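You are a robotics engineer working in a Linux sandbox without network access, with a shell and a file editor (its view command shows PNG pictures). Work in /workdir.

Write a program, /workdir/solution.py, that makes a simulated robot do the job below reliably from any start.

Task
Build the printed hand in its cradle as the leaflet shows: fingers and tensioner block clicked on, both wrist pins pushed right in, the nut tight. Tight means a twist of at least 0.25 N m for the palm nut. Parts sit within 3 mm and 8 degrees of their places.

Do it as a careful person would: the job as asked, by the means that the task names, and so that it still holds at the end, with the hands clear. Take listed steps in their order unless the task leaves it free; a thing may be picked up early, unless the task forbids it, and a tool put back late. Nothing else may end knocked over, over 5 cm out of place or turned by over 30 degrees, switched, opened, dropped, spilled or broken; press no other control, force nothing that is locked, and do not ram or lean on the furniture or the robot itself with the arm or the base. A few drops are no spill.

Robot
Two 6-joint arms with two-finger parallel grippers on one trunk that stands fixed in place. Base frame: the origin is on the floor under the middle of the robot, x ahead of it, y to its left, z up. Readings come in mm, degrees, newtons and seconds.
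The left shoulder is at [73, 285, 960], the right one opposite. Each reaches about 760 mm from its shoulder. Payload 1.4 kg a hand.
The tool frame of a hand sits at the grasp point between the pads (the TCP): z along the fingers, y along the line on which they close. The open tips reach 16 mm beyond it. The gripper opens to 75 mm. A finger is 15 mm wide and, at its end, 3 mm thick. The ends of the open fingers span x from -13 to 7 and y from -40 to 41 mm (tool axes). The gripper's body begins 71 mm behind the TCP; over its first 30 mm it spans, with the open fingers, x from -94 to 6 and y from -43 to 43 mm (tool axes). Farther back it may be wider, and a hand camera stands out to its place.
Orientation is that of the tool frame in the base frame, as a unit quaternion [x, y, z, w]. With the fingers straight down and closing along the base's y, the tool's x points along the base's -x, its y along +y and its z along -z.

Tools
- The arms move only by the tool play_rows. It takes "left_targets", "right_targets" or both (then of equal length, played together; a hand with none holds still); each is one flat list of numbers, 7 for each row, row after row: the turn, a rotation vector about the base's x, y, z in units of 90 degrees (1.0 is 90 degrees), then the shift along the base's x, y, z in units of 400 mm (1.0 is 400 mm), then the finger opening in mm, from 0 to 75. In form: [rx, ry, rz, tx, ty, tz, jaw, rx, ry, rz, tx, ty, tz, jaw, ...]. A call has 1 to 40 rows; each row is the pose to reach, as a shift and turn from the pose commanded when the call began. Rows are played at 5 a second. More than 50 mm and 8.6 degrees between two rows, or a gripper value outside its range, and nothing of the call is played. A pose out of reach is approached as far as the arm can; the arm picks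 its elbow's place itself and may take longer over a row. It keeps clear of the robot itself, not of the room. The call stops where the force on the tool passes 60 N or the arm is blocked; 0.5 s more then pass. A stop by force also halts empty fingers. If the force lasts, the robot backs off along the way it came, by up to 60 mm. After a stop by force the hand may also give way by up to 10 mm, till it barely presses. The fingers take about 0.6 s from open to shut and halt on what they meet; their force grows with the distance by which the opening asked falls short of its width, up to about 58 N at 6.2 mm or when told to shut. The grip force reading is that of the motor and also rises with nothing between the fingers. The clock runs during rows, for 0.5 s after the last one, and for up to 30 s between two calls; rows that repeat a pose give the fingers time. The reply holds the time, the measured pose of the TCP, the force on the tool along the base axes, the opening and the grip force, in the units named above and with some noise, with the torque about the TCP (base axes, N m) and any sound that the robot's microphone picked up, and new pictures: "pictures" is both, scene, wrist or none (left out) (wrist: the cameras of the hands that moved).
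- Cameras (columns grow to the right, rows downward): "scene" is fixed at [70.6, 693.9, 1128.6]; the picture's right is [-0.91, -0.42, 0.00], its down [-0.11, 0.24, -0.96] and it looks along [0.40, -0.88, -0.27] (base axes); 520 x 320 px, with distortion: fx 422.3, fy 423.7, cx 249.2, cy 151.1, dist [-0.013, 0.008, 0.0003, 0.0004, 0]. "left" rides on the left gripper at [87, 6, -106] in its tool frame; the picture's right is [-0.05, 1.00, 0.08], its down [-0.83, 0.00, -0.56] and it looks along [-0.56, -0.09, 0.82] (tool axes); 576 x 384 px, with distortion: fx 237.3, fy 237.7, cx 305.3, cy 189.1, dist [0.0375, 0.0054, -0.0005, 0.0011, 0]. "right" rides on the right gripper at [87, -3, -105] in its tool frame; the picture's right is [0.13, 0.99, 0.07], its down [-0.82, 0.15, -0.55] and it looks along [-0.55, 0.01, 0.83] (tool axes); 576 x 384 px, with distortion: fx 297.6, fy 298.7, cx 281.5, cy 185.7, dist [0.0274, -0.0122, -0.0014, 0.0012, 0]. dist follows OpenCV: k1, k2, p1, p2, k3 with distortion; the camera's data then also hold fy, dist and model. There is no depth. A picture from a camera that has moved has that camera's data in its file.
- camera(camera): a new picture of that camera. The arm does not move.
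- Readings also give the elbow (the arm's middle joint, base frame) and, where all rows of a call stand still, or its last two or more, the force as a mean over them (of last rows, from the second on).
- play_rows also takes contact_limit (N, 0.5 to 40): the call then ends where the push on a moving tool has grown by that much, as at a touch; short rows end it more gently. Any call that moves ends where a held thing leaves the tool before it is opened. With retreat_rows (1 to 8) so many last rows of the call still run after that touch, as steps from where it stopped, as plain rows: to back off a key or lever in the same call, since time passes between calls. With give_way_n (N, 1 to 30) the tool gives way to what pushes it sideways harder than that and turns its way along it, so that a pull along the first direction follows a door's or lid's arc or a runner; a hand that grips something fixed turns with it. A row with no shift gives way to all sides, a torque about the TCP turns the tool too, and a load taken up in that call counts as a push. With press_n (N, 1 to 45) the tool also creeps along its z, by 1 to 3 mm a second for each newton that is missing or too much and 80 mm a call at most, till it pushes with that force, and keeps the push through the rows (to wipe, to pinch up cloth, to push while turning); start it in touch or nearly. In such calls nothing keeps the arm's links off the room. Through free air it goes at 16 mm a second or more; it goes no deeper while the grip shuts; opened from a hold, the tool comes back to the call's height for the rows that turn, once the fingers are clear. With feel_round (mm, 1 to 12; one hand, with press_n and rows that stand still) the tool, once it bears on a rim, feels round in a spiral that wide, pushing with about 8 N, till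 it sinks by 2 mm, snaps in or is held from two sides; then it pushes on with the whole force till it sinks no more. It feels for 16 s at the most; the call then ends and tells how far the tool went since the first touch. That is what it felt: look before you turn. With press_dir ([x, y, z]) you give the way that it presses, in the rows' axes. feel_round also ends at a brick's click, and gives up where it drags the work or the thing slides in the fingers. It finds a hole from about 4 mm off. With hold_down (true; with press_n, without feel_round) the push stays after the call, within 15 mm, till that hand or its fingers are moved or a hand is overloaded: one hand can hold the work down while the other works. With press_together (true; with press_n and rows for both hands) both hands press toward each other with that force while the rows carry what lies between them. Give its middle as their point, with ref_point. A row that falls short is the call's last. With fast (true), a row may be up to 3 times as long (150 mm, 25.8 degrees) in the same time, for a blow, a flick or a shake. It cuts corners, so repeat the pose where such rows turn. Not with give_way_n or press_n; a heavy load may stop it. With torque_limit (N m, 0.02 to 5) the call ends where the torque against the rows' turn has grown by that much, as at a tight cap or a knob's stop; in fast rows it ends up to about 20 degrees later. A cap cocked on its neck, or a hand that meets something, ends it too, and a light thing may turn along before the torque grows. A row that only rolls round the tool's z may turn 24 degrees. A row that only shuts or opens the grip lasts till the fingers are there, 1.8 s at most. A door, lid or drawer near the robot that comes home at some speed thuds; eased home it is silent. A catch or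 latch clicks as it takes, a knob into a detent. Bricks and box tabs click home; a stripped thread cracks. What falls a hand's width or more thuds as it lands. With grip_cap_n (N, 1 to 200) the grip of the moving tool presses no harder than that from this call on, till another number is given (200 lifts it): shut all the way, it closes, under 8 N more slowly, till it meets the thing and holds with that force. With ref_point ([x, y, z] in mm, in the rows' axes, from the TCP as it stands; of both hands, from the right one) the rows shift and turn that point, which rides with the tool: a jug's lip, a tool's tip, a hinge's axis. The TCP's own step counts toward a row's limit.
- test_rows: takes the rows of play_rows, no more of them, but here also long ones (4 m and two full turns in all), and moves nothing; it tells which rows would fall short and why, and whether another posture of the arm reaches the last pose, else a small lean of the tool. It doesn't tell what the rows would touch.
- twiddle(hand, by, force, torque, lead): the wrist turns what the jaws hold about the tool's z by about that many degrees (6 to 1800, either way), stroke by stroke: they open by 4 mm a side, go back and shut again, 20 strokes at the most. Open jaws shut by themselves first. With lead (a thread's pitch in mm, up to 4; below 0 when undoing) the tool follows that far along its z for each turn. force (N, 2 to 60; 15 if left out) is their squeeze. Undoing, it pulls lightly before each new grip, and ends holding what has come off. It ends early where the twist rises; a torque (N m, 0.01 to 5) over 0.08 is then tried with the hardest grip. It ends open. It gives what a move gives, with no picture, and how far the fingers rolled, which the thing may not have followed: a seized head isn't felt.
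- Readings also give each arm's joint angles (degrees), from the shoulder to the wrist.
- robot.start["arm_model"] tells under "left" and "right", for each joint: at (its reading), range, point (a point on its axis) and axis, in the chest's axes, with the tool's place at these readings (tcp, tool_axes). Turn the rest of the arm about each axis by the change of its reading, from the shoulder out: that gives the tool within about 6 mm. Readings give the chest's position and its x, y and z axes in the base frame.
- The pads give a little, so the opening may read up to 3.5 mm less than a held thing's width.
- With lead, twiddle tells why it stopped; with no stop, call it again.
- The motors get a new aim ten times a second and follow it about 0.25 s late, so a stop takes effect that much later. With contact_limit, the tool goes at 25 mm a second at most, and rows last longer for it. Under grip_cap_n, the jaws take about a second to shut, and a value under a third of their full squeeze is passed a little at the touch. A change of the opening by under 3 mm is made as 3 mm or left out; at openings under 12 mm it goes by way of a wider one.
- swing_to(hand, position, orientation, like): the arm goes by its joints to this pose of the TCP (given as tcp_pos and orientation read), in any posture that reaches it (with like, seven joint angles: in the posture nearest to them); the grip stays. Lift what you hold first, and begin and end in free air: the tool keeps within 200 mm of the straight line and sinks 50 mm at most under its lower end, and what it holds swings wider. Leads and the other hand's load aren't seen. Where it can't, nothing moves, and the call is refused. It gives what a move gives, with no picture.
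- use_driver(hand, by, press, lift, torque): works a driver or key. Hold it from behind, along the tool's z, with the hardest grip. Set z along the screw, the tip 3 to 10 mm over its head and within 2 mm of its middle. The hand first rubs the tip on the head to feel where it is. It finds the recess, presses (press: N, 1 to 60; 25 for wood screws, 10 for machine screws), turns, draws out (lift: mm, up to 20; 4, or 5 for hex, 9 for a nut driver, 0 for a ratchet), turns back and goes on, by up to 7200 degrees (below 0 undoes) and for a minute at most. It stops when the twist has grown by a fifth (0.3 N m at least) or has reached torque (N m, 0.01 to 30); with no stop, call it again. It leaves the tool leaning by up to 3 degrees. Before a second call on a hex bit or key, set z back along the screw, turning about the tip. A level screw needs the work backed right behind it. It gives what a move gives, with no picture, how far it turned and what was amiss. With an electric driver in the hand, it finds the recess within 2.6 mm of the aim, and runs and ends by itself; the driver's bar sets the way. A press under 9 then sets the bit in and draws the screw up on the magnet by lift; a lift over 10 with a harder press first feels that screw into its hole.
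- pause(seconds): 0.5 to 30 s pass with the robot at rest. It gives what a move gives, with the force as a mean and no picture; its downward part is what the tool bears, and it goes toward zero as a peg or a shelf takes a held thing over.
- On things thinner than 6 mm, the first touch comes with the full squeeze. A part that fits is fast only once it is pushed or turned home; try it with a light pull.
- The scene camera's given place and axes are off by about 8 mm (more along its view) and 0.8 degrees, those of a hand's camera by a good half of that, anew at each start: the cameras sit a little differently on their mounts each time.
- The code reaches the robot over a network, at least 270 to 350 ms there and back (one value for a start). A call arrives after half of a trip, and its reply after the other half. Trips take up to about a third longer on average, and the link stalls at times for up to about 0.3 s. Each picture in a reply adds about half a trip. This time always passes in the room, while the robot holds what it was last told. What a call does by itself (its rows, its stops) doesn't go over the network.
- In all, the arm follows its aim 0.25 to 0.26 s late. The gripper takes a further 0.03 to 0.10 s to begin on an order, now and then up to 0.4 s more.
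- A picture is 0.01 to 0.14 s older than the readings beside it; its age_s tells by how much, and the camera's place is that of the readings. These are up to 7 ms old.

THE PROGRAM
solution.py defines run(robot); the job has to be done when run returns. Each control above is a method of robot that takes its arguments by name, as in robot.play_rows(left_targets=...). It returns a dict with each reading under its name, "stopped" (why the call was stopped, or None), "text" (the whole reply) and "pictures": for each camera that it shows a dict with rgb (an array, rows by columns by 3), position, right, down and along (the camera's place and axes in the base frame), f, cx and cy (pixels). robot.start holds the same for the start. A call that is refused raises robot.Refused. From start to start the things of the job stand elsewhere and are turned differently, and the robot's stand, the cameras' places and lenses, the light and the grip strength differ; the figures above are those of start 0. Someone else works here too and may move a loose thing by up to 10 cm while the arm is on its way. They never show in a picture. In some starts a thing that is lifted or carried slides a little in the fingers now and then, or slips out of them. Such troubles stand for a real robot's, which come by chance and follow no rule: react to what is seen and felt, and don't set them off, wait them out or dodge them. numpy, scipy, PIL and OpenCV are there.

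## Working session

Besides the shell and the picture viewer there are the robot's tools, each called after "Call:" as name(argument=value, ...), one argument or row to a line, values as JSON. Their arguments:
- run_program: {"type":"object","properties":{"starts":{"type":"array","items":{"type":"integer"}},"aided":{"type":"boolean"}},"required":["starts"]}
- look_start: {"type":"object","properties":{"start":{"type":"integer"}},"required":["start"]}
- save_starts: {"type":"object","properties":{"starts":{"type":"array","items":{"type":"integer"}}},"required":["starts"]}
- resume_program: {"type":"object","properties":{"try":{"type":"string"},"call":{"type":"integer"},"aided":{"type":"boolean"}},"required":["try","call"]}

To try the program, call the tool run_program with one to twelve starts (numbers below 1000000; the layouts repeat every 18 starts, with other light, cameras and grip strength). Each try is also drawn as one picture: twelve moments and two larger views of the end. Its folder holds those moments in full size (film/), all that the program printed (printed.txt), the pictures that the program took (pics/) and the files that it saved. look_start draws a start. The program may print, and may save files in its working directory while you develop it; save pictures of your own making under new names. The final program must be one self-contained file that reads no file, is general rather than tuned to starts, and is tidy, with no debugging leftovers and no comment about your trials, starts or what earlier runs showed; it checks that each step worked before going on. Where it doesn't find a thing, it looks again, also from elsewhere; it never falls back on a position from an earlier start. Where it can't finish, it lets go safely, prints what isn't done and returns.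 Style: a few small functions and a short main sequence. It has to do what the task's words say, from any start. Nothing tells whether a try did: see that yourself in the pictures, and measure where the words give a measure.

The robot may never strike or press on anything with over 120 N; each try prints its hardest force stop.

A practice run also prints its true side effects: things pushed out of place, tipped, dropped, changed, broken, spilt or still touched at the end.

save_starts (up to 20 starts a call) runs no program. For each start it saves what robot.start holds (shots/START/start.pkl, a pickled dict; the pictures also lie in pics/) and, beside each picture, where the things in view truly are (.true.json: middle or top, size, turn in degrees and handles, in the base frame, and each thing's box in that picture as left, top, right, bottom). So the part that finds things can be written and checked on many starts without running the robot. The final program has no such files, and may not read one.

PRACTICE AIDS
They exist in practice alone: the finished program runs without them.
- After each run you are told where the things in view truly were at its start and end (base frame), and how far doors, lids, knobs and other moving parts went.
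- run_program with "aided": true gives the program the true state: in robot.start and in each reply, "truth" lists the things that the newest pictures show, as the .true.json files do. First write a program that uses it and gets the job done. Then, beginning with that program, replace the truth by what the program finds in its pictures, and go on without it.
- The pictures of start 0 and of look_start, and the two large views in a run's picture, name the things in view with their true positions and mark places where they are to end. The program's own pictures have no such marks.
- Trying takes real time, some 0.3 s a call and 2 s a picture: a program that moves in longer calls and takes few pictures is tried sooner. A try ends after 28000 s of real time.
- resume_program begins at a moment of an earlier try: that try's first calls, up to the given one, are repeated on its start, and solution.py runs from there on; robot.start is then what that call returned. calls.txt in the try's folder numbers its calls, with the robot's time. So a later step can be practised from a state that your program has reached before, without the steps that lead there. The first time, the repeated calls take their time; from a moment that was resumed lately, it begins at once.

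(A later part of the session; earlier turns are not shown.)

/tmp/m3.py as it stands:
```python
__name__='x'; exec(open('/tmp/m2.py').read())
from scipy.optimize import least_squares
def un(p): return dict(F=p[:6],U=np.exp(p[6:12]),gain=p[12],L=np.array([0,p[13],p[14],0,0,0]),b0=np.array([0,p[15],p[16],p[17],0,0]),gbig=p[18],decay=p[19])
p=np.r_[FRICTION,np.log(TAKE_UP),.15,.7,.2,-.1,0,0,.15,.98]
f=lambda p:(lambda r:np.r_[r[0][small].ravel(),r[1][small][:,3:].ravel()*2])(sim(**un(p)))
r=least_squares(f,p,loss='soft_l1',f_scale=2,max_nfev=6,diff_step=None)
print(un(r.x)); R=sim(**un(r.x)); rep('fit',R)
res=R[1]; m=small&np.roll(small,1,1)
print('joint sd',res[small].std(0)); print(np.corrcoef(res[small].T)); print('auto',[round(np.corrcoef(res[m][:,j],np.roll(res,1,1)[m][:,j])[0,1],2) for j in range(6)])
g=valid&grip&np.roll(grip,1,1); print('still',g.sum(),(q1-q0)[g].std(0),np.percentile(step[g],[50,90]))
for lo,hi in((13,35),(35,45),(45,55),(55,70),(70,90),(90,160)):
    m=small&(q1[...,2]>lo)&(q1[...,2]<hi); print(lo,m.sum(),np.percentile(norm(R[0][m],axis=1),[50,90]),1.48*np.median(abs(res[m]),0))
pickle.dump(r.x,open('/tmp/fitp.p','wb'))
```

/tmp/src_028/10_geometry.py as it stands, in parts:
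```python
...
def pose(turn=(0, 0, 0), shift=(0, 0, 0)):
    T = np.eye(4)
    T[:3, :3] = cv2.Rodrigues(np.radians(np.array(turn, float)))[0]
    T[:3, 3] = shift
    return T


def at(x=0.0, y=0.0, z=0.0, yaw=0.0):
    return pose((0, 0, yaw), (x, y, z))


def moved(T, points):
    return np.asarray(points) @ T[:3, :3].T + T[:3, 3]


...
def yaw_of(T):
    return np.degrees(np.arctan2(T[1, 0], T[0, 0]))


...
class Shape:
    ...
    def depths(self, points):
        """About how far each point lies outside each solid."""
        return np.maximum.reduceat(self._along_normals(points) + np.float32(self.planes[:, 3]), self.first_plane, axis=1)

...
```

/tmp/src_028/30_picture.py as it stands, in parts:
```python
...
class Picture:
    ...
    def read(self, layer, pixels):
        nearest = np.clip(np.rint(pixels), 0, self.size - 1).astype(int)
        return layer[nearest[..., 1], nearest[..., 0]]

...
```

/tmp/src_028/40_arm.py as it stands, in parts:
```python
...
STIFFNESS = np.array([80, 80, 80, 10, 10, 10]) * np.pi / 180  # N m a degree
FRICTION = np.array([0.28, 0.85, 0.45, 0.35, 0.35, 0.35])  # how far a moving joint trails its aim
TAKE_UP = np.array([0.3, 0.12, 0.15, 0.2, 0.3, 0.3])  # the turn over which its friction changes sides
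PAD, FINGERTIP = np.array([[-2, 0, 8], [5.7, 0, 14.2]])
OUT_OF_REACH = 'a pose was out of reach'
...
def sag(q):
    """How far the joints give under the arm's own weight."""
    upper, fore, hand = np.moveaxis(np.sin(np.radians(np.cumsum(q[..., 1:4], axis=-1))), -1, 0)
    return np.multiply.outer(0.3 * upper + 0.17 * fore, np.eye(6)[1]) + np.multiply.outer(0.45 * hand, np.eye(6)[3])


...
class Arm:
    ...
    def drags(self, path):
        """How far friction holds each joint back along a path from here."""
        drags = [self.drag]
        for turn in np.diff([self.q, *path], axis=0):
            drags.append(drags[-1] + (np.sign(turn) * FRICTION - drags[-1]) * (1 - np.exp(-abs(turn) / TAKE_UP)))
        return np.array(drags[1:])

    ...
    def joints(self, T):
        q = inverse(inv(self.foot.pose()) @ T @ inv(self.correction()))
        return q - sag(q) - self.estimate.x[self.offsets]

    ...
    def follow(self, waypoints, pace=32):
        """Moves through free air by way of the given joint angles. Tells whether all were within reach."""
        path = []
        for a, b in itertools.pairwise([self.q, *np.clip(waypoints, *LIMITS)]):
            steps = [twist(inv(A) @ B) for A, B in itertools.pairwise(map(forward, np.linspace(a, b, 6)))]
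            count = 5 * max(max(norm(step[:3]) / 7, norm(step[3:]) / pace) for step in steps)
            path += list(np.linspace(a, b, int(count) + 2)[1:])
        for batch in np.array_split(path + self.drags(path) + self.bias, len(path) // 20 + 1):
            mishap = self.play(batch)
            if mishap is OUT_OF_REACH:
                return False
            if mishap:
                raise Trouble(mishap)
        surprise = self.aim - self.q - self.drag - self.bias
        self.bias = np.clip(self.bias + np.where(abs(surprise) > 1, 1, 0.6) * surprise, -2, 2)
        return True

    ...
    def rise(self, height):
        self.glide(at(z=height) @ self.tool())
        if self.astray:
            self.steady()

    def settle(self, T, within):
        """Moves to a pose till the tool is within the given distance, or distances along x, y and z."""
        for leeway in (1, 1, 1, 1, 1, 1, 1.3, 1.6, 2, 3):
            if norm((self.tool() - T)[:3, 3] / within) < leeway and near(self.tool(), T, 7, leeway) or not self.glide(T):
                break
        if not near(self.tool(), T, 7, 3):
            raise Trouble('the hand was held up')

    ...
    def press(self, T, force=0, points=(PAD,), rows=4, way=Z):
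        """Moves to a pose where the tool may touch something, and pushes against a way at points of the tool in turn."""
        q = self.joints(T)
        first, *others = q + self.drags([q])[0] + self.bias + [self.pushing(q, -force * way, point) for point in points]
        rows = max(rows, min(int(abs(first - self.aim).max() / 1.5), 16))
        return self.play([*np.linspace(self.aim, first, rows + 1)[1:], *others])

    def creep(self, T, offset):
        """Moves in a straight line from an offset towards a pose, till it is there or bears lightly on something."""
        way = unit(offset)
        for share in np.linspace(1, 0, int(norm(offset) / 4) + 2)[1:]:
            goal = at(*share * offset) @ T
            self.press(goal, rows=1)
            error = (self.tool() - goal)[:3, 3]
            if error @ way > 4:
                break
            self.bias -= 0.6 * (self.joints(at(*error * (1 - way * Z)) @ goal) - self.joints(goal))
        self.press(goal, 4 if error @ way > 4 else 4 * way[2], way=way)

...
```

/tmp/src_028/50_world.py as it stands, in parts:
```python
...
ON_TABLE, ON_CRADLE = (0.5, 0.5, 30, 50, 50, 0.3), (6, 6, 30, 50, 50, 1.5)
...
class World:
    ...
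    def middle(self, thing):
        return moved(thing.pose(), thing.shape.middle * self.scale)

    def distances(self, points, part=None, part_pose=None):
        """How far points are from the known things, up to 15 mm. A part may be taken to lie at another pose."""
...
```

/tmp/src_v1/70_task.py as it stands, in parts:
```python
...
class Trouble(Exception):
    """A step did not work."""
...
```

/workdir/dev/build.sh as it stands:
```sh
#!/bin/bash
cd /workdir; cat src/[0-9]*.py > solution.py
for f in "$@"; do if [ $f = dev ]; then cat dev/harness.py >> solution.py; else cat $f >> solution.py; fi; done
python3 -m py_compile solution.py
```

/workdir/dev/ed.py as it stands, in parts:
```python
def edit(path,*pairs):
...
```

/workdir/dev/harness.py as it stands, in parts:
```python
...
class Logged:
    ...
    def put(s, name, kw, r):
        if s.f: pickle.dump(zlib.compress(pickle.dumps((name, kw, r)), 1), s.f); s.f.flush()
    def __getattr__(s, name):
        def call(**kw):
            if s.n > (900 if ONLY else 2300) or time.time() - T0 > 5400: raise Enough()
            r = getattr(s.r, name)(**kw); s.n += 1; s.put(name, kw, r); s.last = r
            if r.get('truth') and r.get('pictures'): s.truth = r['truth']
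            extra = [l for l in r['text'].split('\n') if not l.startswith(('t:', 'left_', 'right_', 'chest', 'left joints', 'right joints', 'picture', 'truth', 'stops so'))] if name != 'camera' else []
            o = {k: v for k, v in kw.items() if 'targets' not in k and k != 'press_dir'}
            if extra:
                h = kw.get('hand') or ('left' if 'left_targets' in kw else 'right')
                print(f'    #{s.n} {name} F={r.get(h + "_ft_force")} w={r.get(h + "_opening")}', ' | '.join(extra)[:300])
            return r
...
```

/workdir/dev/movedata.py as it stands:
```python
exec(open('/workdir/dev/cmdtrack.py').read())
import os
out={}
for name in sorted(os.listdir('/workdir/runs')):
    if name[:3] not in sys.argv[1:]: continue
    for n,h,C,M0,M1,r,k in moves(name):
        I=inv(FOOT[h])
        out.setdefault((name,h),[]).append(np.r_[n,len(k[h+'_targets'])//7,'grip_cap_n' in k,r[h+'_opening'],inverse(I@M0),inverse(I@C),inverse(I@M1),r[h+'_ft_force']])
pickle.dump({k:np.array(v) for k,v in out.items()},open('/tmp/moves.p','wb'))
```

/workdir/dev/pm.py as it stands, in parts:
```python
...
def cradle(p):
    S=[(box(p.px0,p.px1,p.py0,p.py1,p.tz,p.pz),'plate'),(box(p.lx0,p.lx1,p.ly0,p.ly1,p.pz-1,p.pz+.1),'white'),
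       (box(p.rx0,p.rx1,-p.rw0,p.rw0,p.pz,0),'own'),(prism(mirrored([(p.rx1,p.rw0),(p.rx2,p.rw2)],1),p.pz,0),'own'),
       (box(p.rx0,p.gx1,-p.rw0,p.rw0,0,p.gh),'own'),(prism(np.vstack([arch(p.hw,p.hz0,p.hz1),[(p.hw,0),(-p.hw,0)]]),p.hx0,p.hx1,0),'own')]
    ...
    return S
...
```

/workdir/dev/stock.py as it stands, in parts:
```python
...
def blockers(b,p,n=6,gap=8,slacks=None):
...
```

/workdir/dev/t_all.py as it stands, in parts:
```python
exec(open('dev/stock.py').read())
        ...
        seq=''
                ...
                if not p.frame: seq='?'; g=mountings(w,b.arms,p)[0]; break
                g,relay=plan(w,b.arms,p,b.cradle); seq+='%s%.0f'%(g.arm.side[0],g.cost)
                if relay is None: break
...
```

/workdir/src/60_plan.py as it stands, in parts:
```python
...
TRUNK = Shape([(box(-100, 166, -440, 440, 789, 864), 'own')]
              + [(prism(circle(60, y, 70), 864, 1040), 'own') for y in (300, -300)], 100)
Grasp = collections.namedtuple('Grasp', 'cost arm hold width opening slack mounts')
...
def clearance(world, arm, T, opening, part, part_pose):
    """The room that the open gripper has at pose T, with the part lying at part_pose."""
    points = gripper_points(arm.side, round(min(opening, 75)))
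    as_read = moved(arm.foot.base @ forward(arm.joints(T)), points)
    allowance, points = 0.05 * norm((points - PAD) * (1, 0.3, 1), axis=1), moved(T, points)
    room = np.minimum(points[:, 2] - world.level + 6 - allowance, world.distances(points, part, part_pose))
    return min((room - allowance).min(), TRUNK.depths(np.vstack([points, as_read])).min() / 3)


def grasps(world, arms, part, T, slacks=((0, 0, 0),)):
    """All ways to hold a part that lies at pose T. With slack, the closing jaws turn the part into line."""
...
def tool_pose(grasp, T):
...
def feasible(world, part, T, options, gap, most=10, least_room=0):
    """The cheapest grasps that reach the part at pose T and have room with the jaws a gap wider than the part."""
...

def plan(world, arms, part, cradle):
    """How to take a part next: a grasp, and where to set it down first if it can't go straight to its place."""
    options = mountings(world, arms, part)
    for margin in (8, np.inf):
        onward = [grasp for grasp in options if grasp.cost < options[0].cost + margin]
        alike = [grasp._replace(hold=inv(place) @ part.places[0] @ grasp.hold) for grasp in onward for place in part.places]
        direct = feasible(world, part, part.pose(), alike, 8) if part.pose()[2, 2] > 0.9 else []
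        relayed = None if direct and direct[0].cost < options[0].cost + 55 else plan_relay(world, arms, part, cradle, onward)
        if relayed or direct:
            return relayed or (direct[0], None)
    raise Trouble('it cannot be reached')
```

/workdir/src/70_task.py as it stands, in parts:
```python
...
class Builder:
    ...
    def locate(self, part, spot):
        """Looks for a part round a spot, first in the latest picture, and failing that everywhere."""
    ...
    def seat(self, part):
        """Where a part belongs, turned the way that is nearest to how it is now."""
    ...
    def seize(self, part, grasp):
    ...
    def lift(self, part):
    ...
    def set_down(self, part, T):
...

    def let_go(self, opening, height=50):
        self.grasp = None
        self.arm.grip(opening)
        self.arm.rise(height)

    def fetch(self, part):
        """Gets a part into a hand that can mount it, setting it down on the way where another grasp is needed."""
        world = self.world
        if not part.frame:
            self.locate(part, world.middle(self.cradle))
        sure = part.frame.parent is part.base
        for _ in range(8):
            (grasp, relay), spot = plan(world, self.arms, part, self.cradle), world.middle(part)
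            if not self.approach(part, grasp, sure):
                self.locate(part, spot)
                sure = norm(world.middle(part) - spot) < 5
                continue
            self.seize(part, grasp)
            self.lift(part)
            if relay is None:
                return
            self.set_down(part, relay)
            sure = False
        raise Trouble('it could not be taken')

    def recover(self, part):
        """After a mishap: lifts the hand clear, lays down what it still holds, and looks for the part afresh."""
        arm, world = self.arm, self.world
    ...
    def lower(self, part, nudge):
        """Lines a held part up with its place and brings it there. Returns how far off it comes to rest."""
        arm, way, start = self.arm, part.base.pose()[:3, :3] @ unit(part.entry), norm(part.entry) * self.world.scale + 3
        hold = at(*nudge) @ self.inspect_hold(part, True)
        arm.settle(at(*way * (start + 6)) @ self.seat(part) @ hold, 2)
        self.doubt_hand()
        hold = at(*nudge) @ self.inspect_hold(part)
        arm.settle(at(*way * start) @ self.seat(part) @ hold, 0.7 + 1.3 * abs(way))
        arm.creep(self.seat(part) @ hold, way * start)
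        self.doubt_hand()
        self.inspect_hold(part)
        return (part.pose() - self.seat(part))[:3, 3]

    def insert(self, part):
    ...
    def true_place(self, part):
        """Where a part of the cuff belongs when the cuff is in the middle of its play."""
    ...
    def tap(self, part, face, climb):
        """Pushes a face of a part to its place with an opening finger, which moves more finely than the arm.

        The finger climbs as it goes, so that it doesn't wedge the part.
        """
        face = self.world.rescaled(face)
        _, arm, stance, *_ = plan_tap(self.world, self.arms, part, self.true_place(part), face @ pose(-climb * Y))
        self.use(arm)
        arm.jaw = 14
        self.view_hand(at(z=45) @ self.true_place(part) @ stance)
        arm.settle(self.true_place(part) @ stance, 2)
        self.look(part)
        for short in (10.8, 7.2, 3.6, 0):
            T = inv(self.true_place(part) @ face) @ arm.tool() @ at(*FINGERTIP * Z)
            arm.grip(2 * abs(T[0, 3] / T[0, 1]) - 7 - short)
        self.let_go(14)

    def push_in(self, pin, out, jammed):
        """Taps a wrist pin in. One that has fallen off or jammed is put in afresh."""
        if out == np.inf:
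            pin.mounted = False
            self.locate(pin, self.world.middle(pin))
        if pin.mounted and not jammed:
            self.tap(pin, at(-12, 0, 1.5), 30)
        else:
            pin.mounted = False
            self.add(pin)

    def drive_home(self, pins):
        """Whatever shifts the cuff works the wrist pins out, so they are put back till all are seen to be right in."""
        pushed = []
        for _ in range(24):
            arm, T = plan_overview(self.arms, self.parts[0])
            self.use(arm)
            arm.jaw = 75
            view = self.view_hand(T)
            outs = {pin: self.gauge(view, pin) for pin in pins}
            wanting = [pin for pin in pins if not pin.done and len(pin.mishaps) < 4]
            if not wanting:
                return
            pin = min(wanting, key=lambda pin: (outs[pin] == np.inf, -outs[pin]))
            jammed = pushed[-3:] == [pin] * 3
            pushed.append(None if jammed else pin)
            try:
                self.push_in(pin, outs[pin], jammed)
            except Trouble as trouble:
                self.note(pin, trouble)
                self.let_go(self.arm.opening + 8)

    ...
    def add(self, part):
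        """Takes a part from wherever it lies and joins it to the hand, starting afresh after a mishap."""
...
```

```bash
cd /workdir && cat > /tmp/e.py <<'E'
import sys; sys.path.insert(0,'/workdir/dev')
from ed import edit
edit('src/40_arm.py',
 (("FRICTION = np.array(","PAD, FINGERTIP"),'''FRICTION = np.array([0.26, 0.29, 0.41, 0.33, 0.33, 0.24])  # how far a moving joint without load trails its aim
TAKE_UP = np.array([0.19, 0.08, 0.16, 0.5, 0.14, 0.12])  # the turn over which its friction changes sides
'''),
 ("""        for turn in np.diff([self.q, *path], axis=0):
            drags.append(drags[-1] + (np.sign(turn) * FRICTION - drags[-1]) * (1 - np.exp(-abs(turn) / TAKE_UP)))
""","""        for q, turn in zip(path, np.diff([self.q, *path], axis=0)):
            load = sag(q) * np.eye(6)[1]
            full = np.sign(turn) * (FRICTION + 1.55 * load) - 0.5 * load
            drags.append(full + (drags[-1] - full) * np.exp(-abs(turn) / TAKE_UP))
"""),
 ("""        surprise = self.aim - self.q - self.drag - self.bias
        self.bias = np.clip(self.bias + np.where(abs(surprise) > 1, 1, 0.6) * surprise, -2, 2)
""","""        self.bias = 0.65 * self.bias + 0.23 * np.clip(self.aim - self.q - self.drag, -2, 2) * (len(path) < 6)
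"""),
 ("self.bias -= 0.6 * (","self.bias -= 0.3 * ("))
edit('src/70_task.py',
 ("""        arm.creep(self.seat(part) @ hold, way * start)
""","""        steer = (self.true_place(part) - self.seat(part))[:3, 3] * ('pin' in part.name)  # from the cuff's hole to the palm's
        arm.creep(at(*steer) @ self.seat(part) @ hold, way * start - steer)
"""),
 ("""        arm.settle(self.true_place(part) @ stance, 2)
""","""        arm.settle(at(z=17) @ self.true_place(part) @ stance, (3, 3, 5))
        arm.settle(self.true_place(part) @ stance, 2)
"""),
 (("    def push_in(self","    def drive_home("),'''    def push_in(self, pin, out, taps):
        """Taps a wrist pin in. One that proves to have fallen off or jammed is put in afresh."""
        if taps % 4 < (1 if out == np.inf else 3):
            return self.tap(pin, at(-12, 0, 1.5), 30)
        pin.mounted = False
        if out == np.inf:
            self.locate(pin, self.world.middle(pin))
        self.add(pin)

'''),
 ("        pushed = []\n","        last, taps = None, 0\n"),
 ("""            jammed = pushed[-3:] == [pin] * 3
            pushed.append(None if jammed else pin)
            try:
                self.push_in(pin, outs[pin], jammed)
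""","""            last, taps = pin, taps + 1 if pin is last else 0
            try:
                self.push_in(pin, outs[pin], taps)
"""))
E
python3 /tmp/e.py && dev/build.sh dev && cat > /tmp/b1.py <<'E'
exec(open('dev/stock.py').read())
b,w=load(20); p=b.parts[10]; print(p.name,p.pose()[:3,3],yaw_of(p.pose()),w.middle(p),w.level,b.cradle.pose()[:3,3],w.scale)
blockers(b,p,10,7,[(r,0,y) for r in (-24,-12,0,12,24) for y in (-40,-20,0,20,40)])
print(); blockers(b,p,12,7,[(0,0,0)])
E
python3 /tmp/b1.py
```

```text
purple tip [ 184.5 -331.2  749.1] -0.7874290166935942 [ 196.1 -331.3  756.9] 749.0629719372698 [ 342.6 -349.9  766.2] 0.8751862367043993
   right w14 (0, 0, -40) z [ 0.1 -0.  -1. ] x [-0.8 -0.6 -0.1] st 8 [ -2.   2. 147.  28.  -1. -40.] [('table/trunk', -1.399999976158142)]
   right w14 (-12, 0, -40) z [ 0.   0.2 -1. ] x [-0.8 -0.6 -0.1] st 4 [-13.   5. 141.  37. -12. -51.] [('table/trunk', -0.5), ('cradle', -1.1), ('purple tip', -1.6)]
   right w14 (12, 0, 40) z [ 0.  -0.2 -1. ] x [-0.8  0.7 -0.1] st 5 [ -9.   4. 143.  33.  10.  34.] [('table/trunk', -1.2000000476837158), ('cradle', -1.7), ('purple tip', -1.6)]
   right w36 (-12, 0, 20) z [-0.2  0.6 -0.8] x [-0.3 -0.8 -0.5] st 2 [ -29.   25.  124.   65.  -26. -107.] [('table/trunk', -0.8999999761581421), ('cradle', -1.9), ('purple tip', -1.3)]
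   right w36 (-12, 0, 20) z [-0.2  0.5 -0.8] x [-0.3 -0.8 -0.4] st 0 [ -25.   21.  127.   61.  -23. -101.] [('table/trunk', -0.8999999761581421), ('cradle', -2.0)]
   right w36 (12, 0, -20) z [-0.2 -0.8 -0.6] x [-0.3  0.7 -0.7] st 5 [ 19.  29. 126.  64.  38. 110.] [('table/trunk', -0.30000001192092896), ('cradle', -2.1), ('purple tip', -1.6)]
   right w14 (12, 0, -40) z [ 0.1 -0.2 -1. ] x [-0.8 -0.6  0.1] st 6 [  9.   6. 144.  30.  11. -29.] [('table/trunk', -0.699999988079071), ('purple tip', -2.2)]
   right w36 (-12, 0, 20) z [-0.2  0.7 -0.7] x [-0.3 -0.7 -0.6] st 11 [ -32.   29.  121.   70.  -29. -114.] [('table/trunk', -1.0), ('cradle', -2.4), ('purple tip', -1.6)]
   right w36 (-12, 0, 20) z [-0.2  0.4 -0.9] x [-0.3 -0.9 -0.3] st 1 [-20.  17. 130.  57. -20. -94.] [('table/trunk', -0.8999999761581421), ('cradle', -2.4)]
   right w36 (-12, 0, 20) z [-0.2 -0.3 -0.9] x [-0.3 -0.9  0.3] st 1 [ 14.  20. 133.  46.  11. -50.] [('table/trunk', -0.6000000238418579), ('cradle', -2.5)]

   right w36 (0, 0, 0) z [-0.  -0.6 -0.8] x [ 0.   0.8 -0.6] st 11 [ 13.   6. 146.  41.  34. 109.] [('table/trunk', -4.800000190734863)]
   right w36 (0, 0, 0) z [-0.  -0.5 -0.9] x [ 0.   0.9 -0.5] st 8 [  7.   2. 148.  38.  29. 100.] [('table/trunk', -4.800000190734863)]
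   right w36 (0, 0, 0) z [-0.  -0.4 -0.9] x [ 0.   0.9 -0.4] st 9 [ -0.  -1. 149.  35.  23.  92.] [('table/trunk', -4.900000095367432)]
   right w36 (0, 0, 0) z [-0.  -0.3 -0.9] x [ 0.   0.9 -0.3] st 9 [ -8.  -2. 149.  34.  17.  84.] [('table/trunk', -4.900000095367432)]
   right w36 (0, 0, 0) z [-0.  -0.2 -1. ] x [ 0.   1.  -0.2] st 9 [-15.  -2. 149.  33.  11.  77.] [('table/trunk', -5.099999904632568)]
   right w36 (0, 0, 0) z [-0.  -0.1 -1. ] x [ 0.   1.  -0.1] st 8 [-21.   1. 148.  33.   5.  71.] [('table/trunk', -5.199999809265137)]
   right w36 (0, 0, 0) z [-0.  -0.7 -0.7] x [-0.  -0.7  0.7] st 1 [ 38.  36. 133.  43.  30. -42.] [('table/trunk', -5.300000190734863)]
   right w36 (0, 0, 0) z [-0.  0. -1.] x [0. 1. 0.] st 7 [-28.   4. 146.  33.  -0.  65.] [('table/trunk', -5.300000190734863)]
   right w36 (0, 0, 0) z [-0.  -0.6 -0.8] x [-0.  -0.8  0.6] st 3 [ 35.  30. 137.  39.  27. -47.] [('table/trunk', -5.300000190734863)]
   right w36 (0, 0, 0) z [-0.   0.1 -1. ] x [0.  1.  0.1] st 5 [-33.   8. 143.  35.  -5.  59.] [('table/trunk', -5.300000190734863)]
   right w36 (0, 0, 0) z [ 0.   0.4 -0.9] x [0.  0.9 0.4] st 1 [-45.  23. 133.  44. -17.  45.] [('table/trunk', -5.300000190734863)]
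   right w36 (0, 0, 0) z [-0.  -0.5 -0.9] x [-0.  -0.9  0.5] st 4 [ 31.  24. 140.  36.  24. -53.] [('table/trunk', -5.300000190734863)]
```

```bash
cd /workdir && sed -n '/^class Shape/,/^def /p' src/10_geometry.py | head -60; cat > /tmp/e.py <<'E'
import sys; sys.path.insert(0,'/workdir/dev')
from ed import edit
edit('src/60_plan.py',
 ("""    return min((room - allowance).min(), TRUNK.depths(np.vstack([points, as_read])).min() / 3)
""","""    from_trunk = TRUNK.depths(np.vstack([points, as_read])).min()
    return min((room - allowance).min(), from_trunk, from_trunk / 3)
"""),
 ("def plan(world, arms, part, cradle):",'''def plan_drag(world, arms, part):
    """A touch of the shut fingers on top of a part that the jaws can't get round, and a pose to slide it to."""
    T, skin = part.pose(), moved(part.pose(), part.shape.skin * world.scale)
    top = min(skin[skin[:, 2] > skin[:, 2].max() - 1.5], key=lambda point: norm(point - world.middle(part)))
    touches = []
    for arm, bearing, lean, roll in itertools.product(arms, range(0, 360, 30), range(10, 61, 10), range(0, 360, 30)):
        tool = at(*top, bearing) @ pose((0, 180 - lean, 0)) @ at(*-FINGERTIP * Z, roll)
        touches.append(Grasp(lean / 5, arm, inv(T) @ at(z=abs(tool[2, :2]) @ (6, 3) + 1) @ tool, 0, 0, (0, 0, 0), False))
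    touches = feasible(world, part, T, touches, 0, 30)
    for length, bearing in itertools.product((40, 80, 120, 160), range(0, 360, 20)):
        shifts = np.outer(np.arange(length, 0, -20), at(yaw=bearing)[:3, 0])
        path = [at(*shift) @ T for shift in shifts]
        if (all(world.distances(skin + shift, part, at()).min() > 0 for shift in shifts)
                and feasible(world, part, path[0], grasps(world, arms, part, path[0]), 24, 1)):
            for touch in touches:
                if all(feasible(world, part, step, [touch], 0) for step in path):
                    return touch, path[0]
    raise Trouble('it cannot be reached')


def plan(world, arms, part, cradle):'''),
 ("""            return relayed or (direct[0], None)
    raise Trouble('it cannot be reached')
""","""            return relayed or (direct[0], None)
    return plan_drag(world, arms, part)
"""))
edit('src/70_task.py',
 ("    def let_go(self",'''    def drag(self, part, T):
        start, shift = self.arm.tool(), (T - part.pose())[:3, 3]
        for share in np.linspace(0, 1, int(norm(shift) / 15) + 2):
            self.arm.press(at(*share * shift) @ start, 4)
        self.world.put(part, T, self.world.table, ON_TABLE)
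        self.arm.press(self.arm.tool())
        self.arm.rise(50)

    def let_go(self'''),
 ("""                sure = norm(world.middle(part) - spot) < 5
                continue
            self.seize(part, grasp)
            self.lift(part)
            if relay is None:
                return
            self.set_down(part, relay)
            sure = False
""","""                sure = norm(world.middle(part) - spot) < 5
                continue
            sure = False
            if not grasp.width:
                self.drag(part, relay)
                continue
            self.seize(part, grasp)
            self.lift(part)
            if relay is None:
                return
            self.set_down(part, relay)
"""))
E
python3 /tmp/e.py && dev/build.sh dev && cat > /tmp/b2.py <<'E'
exec(open('dev/stock.py').read())
def show(b,w,p):
    t=time.time()
    try:
        g,T=plan_drag(w,b.arms,p); P=tool_pose(g,p.pose()); print(p.name,g.arm.side,g.cost,'z',P[:3,2].round(2),'x',P[:3,0].round(2),g.arm.joints(P),g.arm.joints(tool_pose(g,T)),'shift',(T-p.pose())[:3,3],'%.1fs'%(time.time()-t))
    except Trouble as e: print(p.name,e,'%.1fs'%(time.time()-t))
b,w=load(20); show(b,w,b.parts[10])
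b,w=load(30); p=b.parts[12]; print(w.middle(p))
for d in (60,88,100):
    T=p.pose(); w.put(p,at(d*.97,-d*.24)@T,w.table,ON_TABLE); print(norm(w.middle(p)[:2]-(60,300))); show(b,w,p); w.put(p,T,w.table,ON_TABLE)
b,w=load(21); show(b,w,b.parts[11])
E
python3 /tmp/b2.py
```

```text
class Shape:
    """A union of convex solids, each with its corners and paint, and points along its edges."""

    def __init__(self, solids, spacing=1.2):
        self.solids = [corners for corners, _ in solids]
        self.paints = np.array([paint for _, paint in solids])
        self.corners = np.vstack(self.solids)
        hulls = [ConvexHull(corners) for corners in self.solids]
        planes = [np.unique(hull.equations.round(5), axis=0) for hull in hulls]
        self.planes = np.vstack(planes)
        self.first_plane = np.cumsum([0] + [len(p) for p in planes[:-1]])
        rows, first = [], 0
        for number, hull in enumerate(hulls):
            for face, corner in np.argwhere(hull.neighbors > np.arange(len(hull.neighbors))[:, None]):
                normals = hull.equations[[face, hull.neighbors[face, corner]], :3]
                a, b = np.delete(hull.simplices[face], corner) + first
                length = norm(self.corners[a] - self.corners[b])
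                if normals[0] @ normals[1] < 0.995 and length > 0.4:
                    count = max(1, round(length / spacing))
                    rows += [(a, b, number, (i + 0.5) / count, length / count / spacing, *normals.ravel())
                             for i in range(count)]
            first += len(hull.points)
        rows = np.array(rows)
        self._keep(rows)
        self._keep(rows[self._exposed()])
        self.middle = (self.corners.min(0) + self.corners.max(0)) / 2
        self.radius = norm(self.corners - self.middle, axis=1).max()
        self.skin, self.skin_paints = self._scatter(hulls)

    def _scatter(self, hulls, count=400):
        """Points all over the surface, and their paints."""
        triangles = np.vstack([hull.points[hull.simplices] for hull in hulls])
        paints = np.repeat(self.paints, [len(hull.simplices) for hull in hulls])
        areas = norm(np.cross(triangles[:, 1] - triangles[:, 0], triangles[:, 2] - triangles[:, 0]), axis=1)
        random = np.random.default_rng(0)
        chosen = random.choice(len(areas), count, p=areas / areas.sum())
        points = np.einsum('ni,nij->nj', random.dirichlet([2, 2, 2], count), triangles[chosen])
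        outside = (self.depths(points) < 0.2).sum(1) == 1
        return points[outside], paints[chosen][outside]

    def _keep(self, rows):
        self.rows = rows
        a, b = self.corners[rows[:, :2].T.astype(int)]
        self.points, self.tangents = a + (b - a) * rows[:, 3:4], unit(b - a)
        self.owner, self.share = rows[:, 2].astype(int), np.minimum(rows[:, 4], 1)
        self.normals = rows[:, 5:].reshape(-1, 2, 3)

    def _exposed(self):
        """Edges that are neither buried in another solid nor flush with one of the same paint."""
        alike = self.paints[self.owner][:, None] == self.paints
        alike[np.arange(len(alike)), self.owner] = False
        keep = self.depths(self.points).min(1) > -0.05
        for face, other in (self.normals.transpose(1, 0, 2), self.normals.transpose(1, 0, 2)[::-1]):
            onward = self.points + 0.3 * unit(other - face * (face * other).sum(1, keepdims=True))
            below, above = self.depths(onward - 0.15 * face), self.depths(onward + 0.15 * face)
            keep &= ~(((below < 0) & alike).any(1) & (above.min(1) > 0))
        return keep

    def _along_normals(self, vectors):
        return (np.float32(vectors)[:, None] @ self.planes[:, :3].T.astype(np.float32, 'C'))[:, 0]
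purple tip right 6.365166006749412 z [-0.3  0.  -0.9] x [-0.5 -0.9  0.2] [  0.7  20.9 125.2  56.9  -1.  -57.7] [ 20.8  20.7 125.2  55.8  -8.  -38.8] shift [-13.9  78.8   0. ] 1.6s
[658.6 154.3 748.3]
676.0656692554918
cover left 13.787631456003176 z [ 0.6 -0.3 -0.8] x [ 0.5  0.9 -0. ] [-15.4  67.   48.8  20.7   9.8 102.1] [-11.3  52.8  78.6   5.8  12.4 105.4] shift [-61.3  51.4   0. ] 1.2s
704.044501190469
cover left 15.474336798004462 z [ 0.7 -0.4 -0.6] x [ 0.5  0.9 -0. ] [-14.8  70.5  49.4   6.6  12.1 100.7] [-13.3  50.5  94.4 -18.1  13.2 101.8] shift [-112.8   41.     0. ] 1.5s
716.0354329947379
cover left 18.256579866811922 z [ 0.7 -0.4 -0.6] x [ 0.5  0.9 -0. ] [-14.8  73.6  42.7  10.2  12.1 100.8] [ -4.4  58.1  76.1  -5.7  19.7 108. ] shift [-60.  103.9   0. ] 1.4s
tendon bar right 8.718374502026995 z [-0.1  0.1 -1. ] x [-0.9 -0.5  0.1] [-11.2  16.3 134.6  41.4  -3.6 -45.2] [-22.4  17.  133.4  42.3  -1.6 -56.1] shift [ -6.9 -39.4   0. ] 1.4s
```

```bash
cd /workdir && cat > /tmp/e.py <<'E'
import sys; sys.path.insert(0,'/workdir/dev')
from ed import edit
edit('src/70_task.py',
 (("    def drag(self","    def let_go(self"),'''    def drag(self, part, T):
        arm, start, shift = self.arm, self.arm.tool(), (T - part.pose())[:3, 3]
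        for share in np.linspace(0, 1, int(norm(shift) / 15) + 2):
            arm.press(at(*share * shift) @ start, 4)
        arm.press(arm.tool())
        self.world.put(part, at(*(arm.tool() - start)[:2, 3]) @ part.pose(), self.world.table, ON_TABLE)
        arm.rise(50)

'''))
edit('dev/t_all.py',("seq+='%s%.0f'%(g.arm.side[0],g.cost)","seq+='%s%.0f'%(g.arm.side[0],g.cost)+'DRAG'*(not g.width)"))
E
python3 /tmp/e.py && dev/build.sh dev && (python3 dev/t_all.py 18 19 20 21 22 23 > /tmp/a.txt & python3 dev/t_all.py 24 25 26 29 30 32 > /tmp/b.txt; wait; cat /tmp/a.txt /tmp/b.txt | sed -E 's#/[^ ]*##g')
```

```text
18 r3 r8r2 r3 r0r2 r4 r0r2 r9 r5 r12 l0r3 r21r2 r3 r5 r16r2 l11r5 r8 r4 r2
19 l3r4 ? r2r2 r8 r2 r10 r2 r4r2 l2r2 r0r2 r2 r5r3 r5 r1 r9 r14 r23r2 r4
20 r7 r6r2 r3 r2 l0r2 r3 r0r2 l0r2 r2 r2 r6DRAGr11r2 r4 r5 r1 r6 r2 r2 r2
21 r6 r3 r2 r2 r3 r2 r2 r2 r0r2 r2 r9r2 r9DRAGr18r3 r5 r1 l12r6 r2 r5 ?
22 r2 r4r2 r2 r0r2 r2 r0r2 r2 r1r2 r3 r3 r2 r14 r5 r1 r11 r2 r10r2 r3
23 r5 r0r1 r1 r2 r6 r14r1 l0r1 r0r1 r1 r2 r5r1 r3 r5 r1 l16r5 l0r2 r3 r2
24 l3r4 r4 r10r4 ? r6r4 r0r2 r10r5 r5 r6 r0r5 ? ? r7 l0r1 l31r7 r10r2 r6r2 r2
25 l10 l4 l9l3 l3 l3 l18 l9l3 r12l3 r0l3 l7l3 l0l2 l3 l5 r0l1 l13l6 l4 l6l2 l4
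26 r4r2 r14 r4 r13r2 r0r2 r0r2 r0r2 r5 l6r2 l0r2 r3r2 r3 r5 r1 r10r5 r2 r3r2 r2
29 l3 l5 r0l5 r0l5 l0l4 r0l3 l9 r0l13 r0l13 r6l8 l31l3 r0l2 l10 l2 l14l5 r9l7 r59l2 l10
30 l3r8r4 r4 r0r4 r4 r0r4 r3 r6 r0r7 r0r9 r9 r4 r2r2 l21r9 l6r3 l3r9 l1r2 l0r12 r6
32 ? r0l1 r0l1 r0l1 r9l1 l1 r1l1 l2 l0l2 l2 l6l1 ? l5 l1 l5 l5 l2 l9
```

```bash
cd /workdir && sed -i 's/time.time() - T0 > 5400/time.time() - T0 > 6600/' dev/harness.py && dev/build.sh dev && rm -rf /tmp/src_029 && cp -r src /tmp/src_029; df -h /workdir | tail -1; du -sh runs
```

```text
/dev/vda        252G   14G   68G  18% /
13G	runs
```

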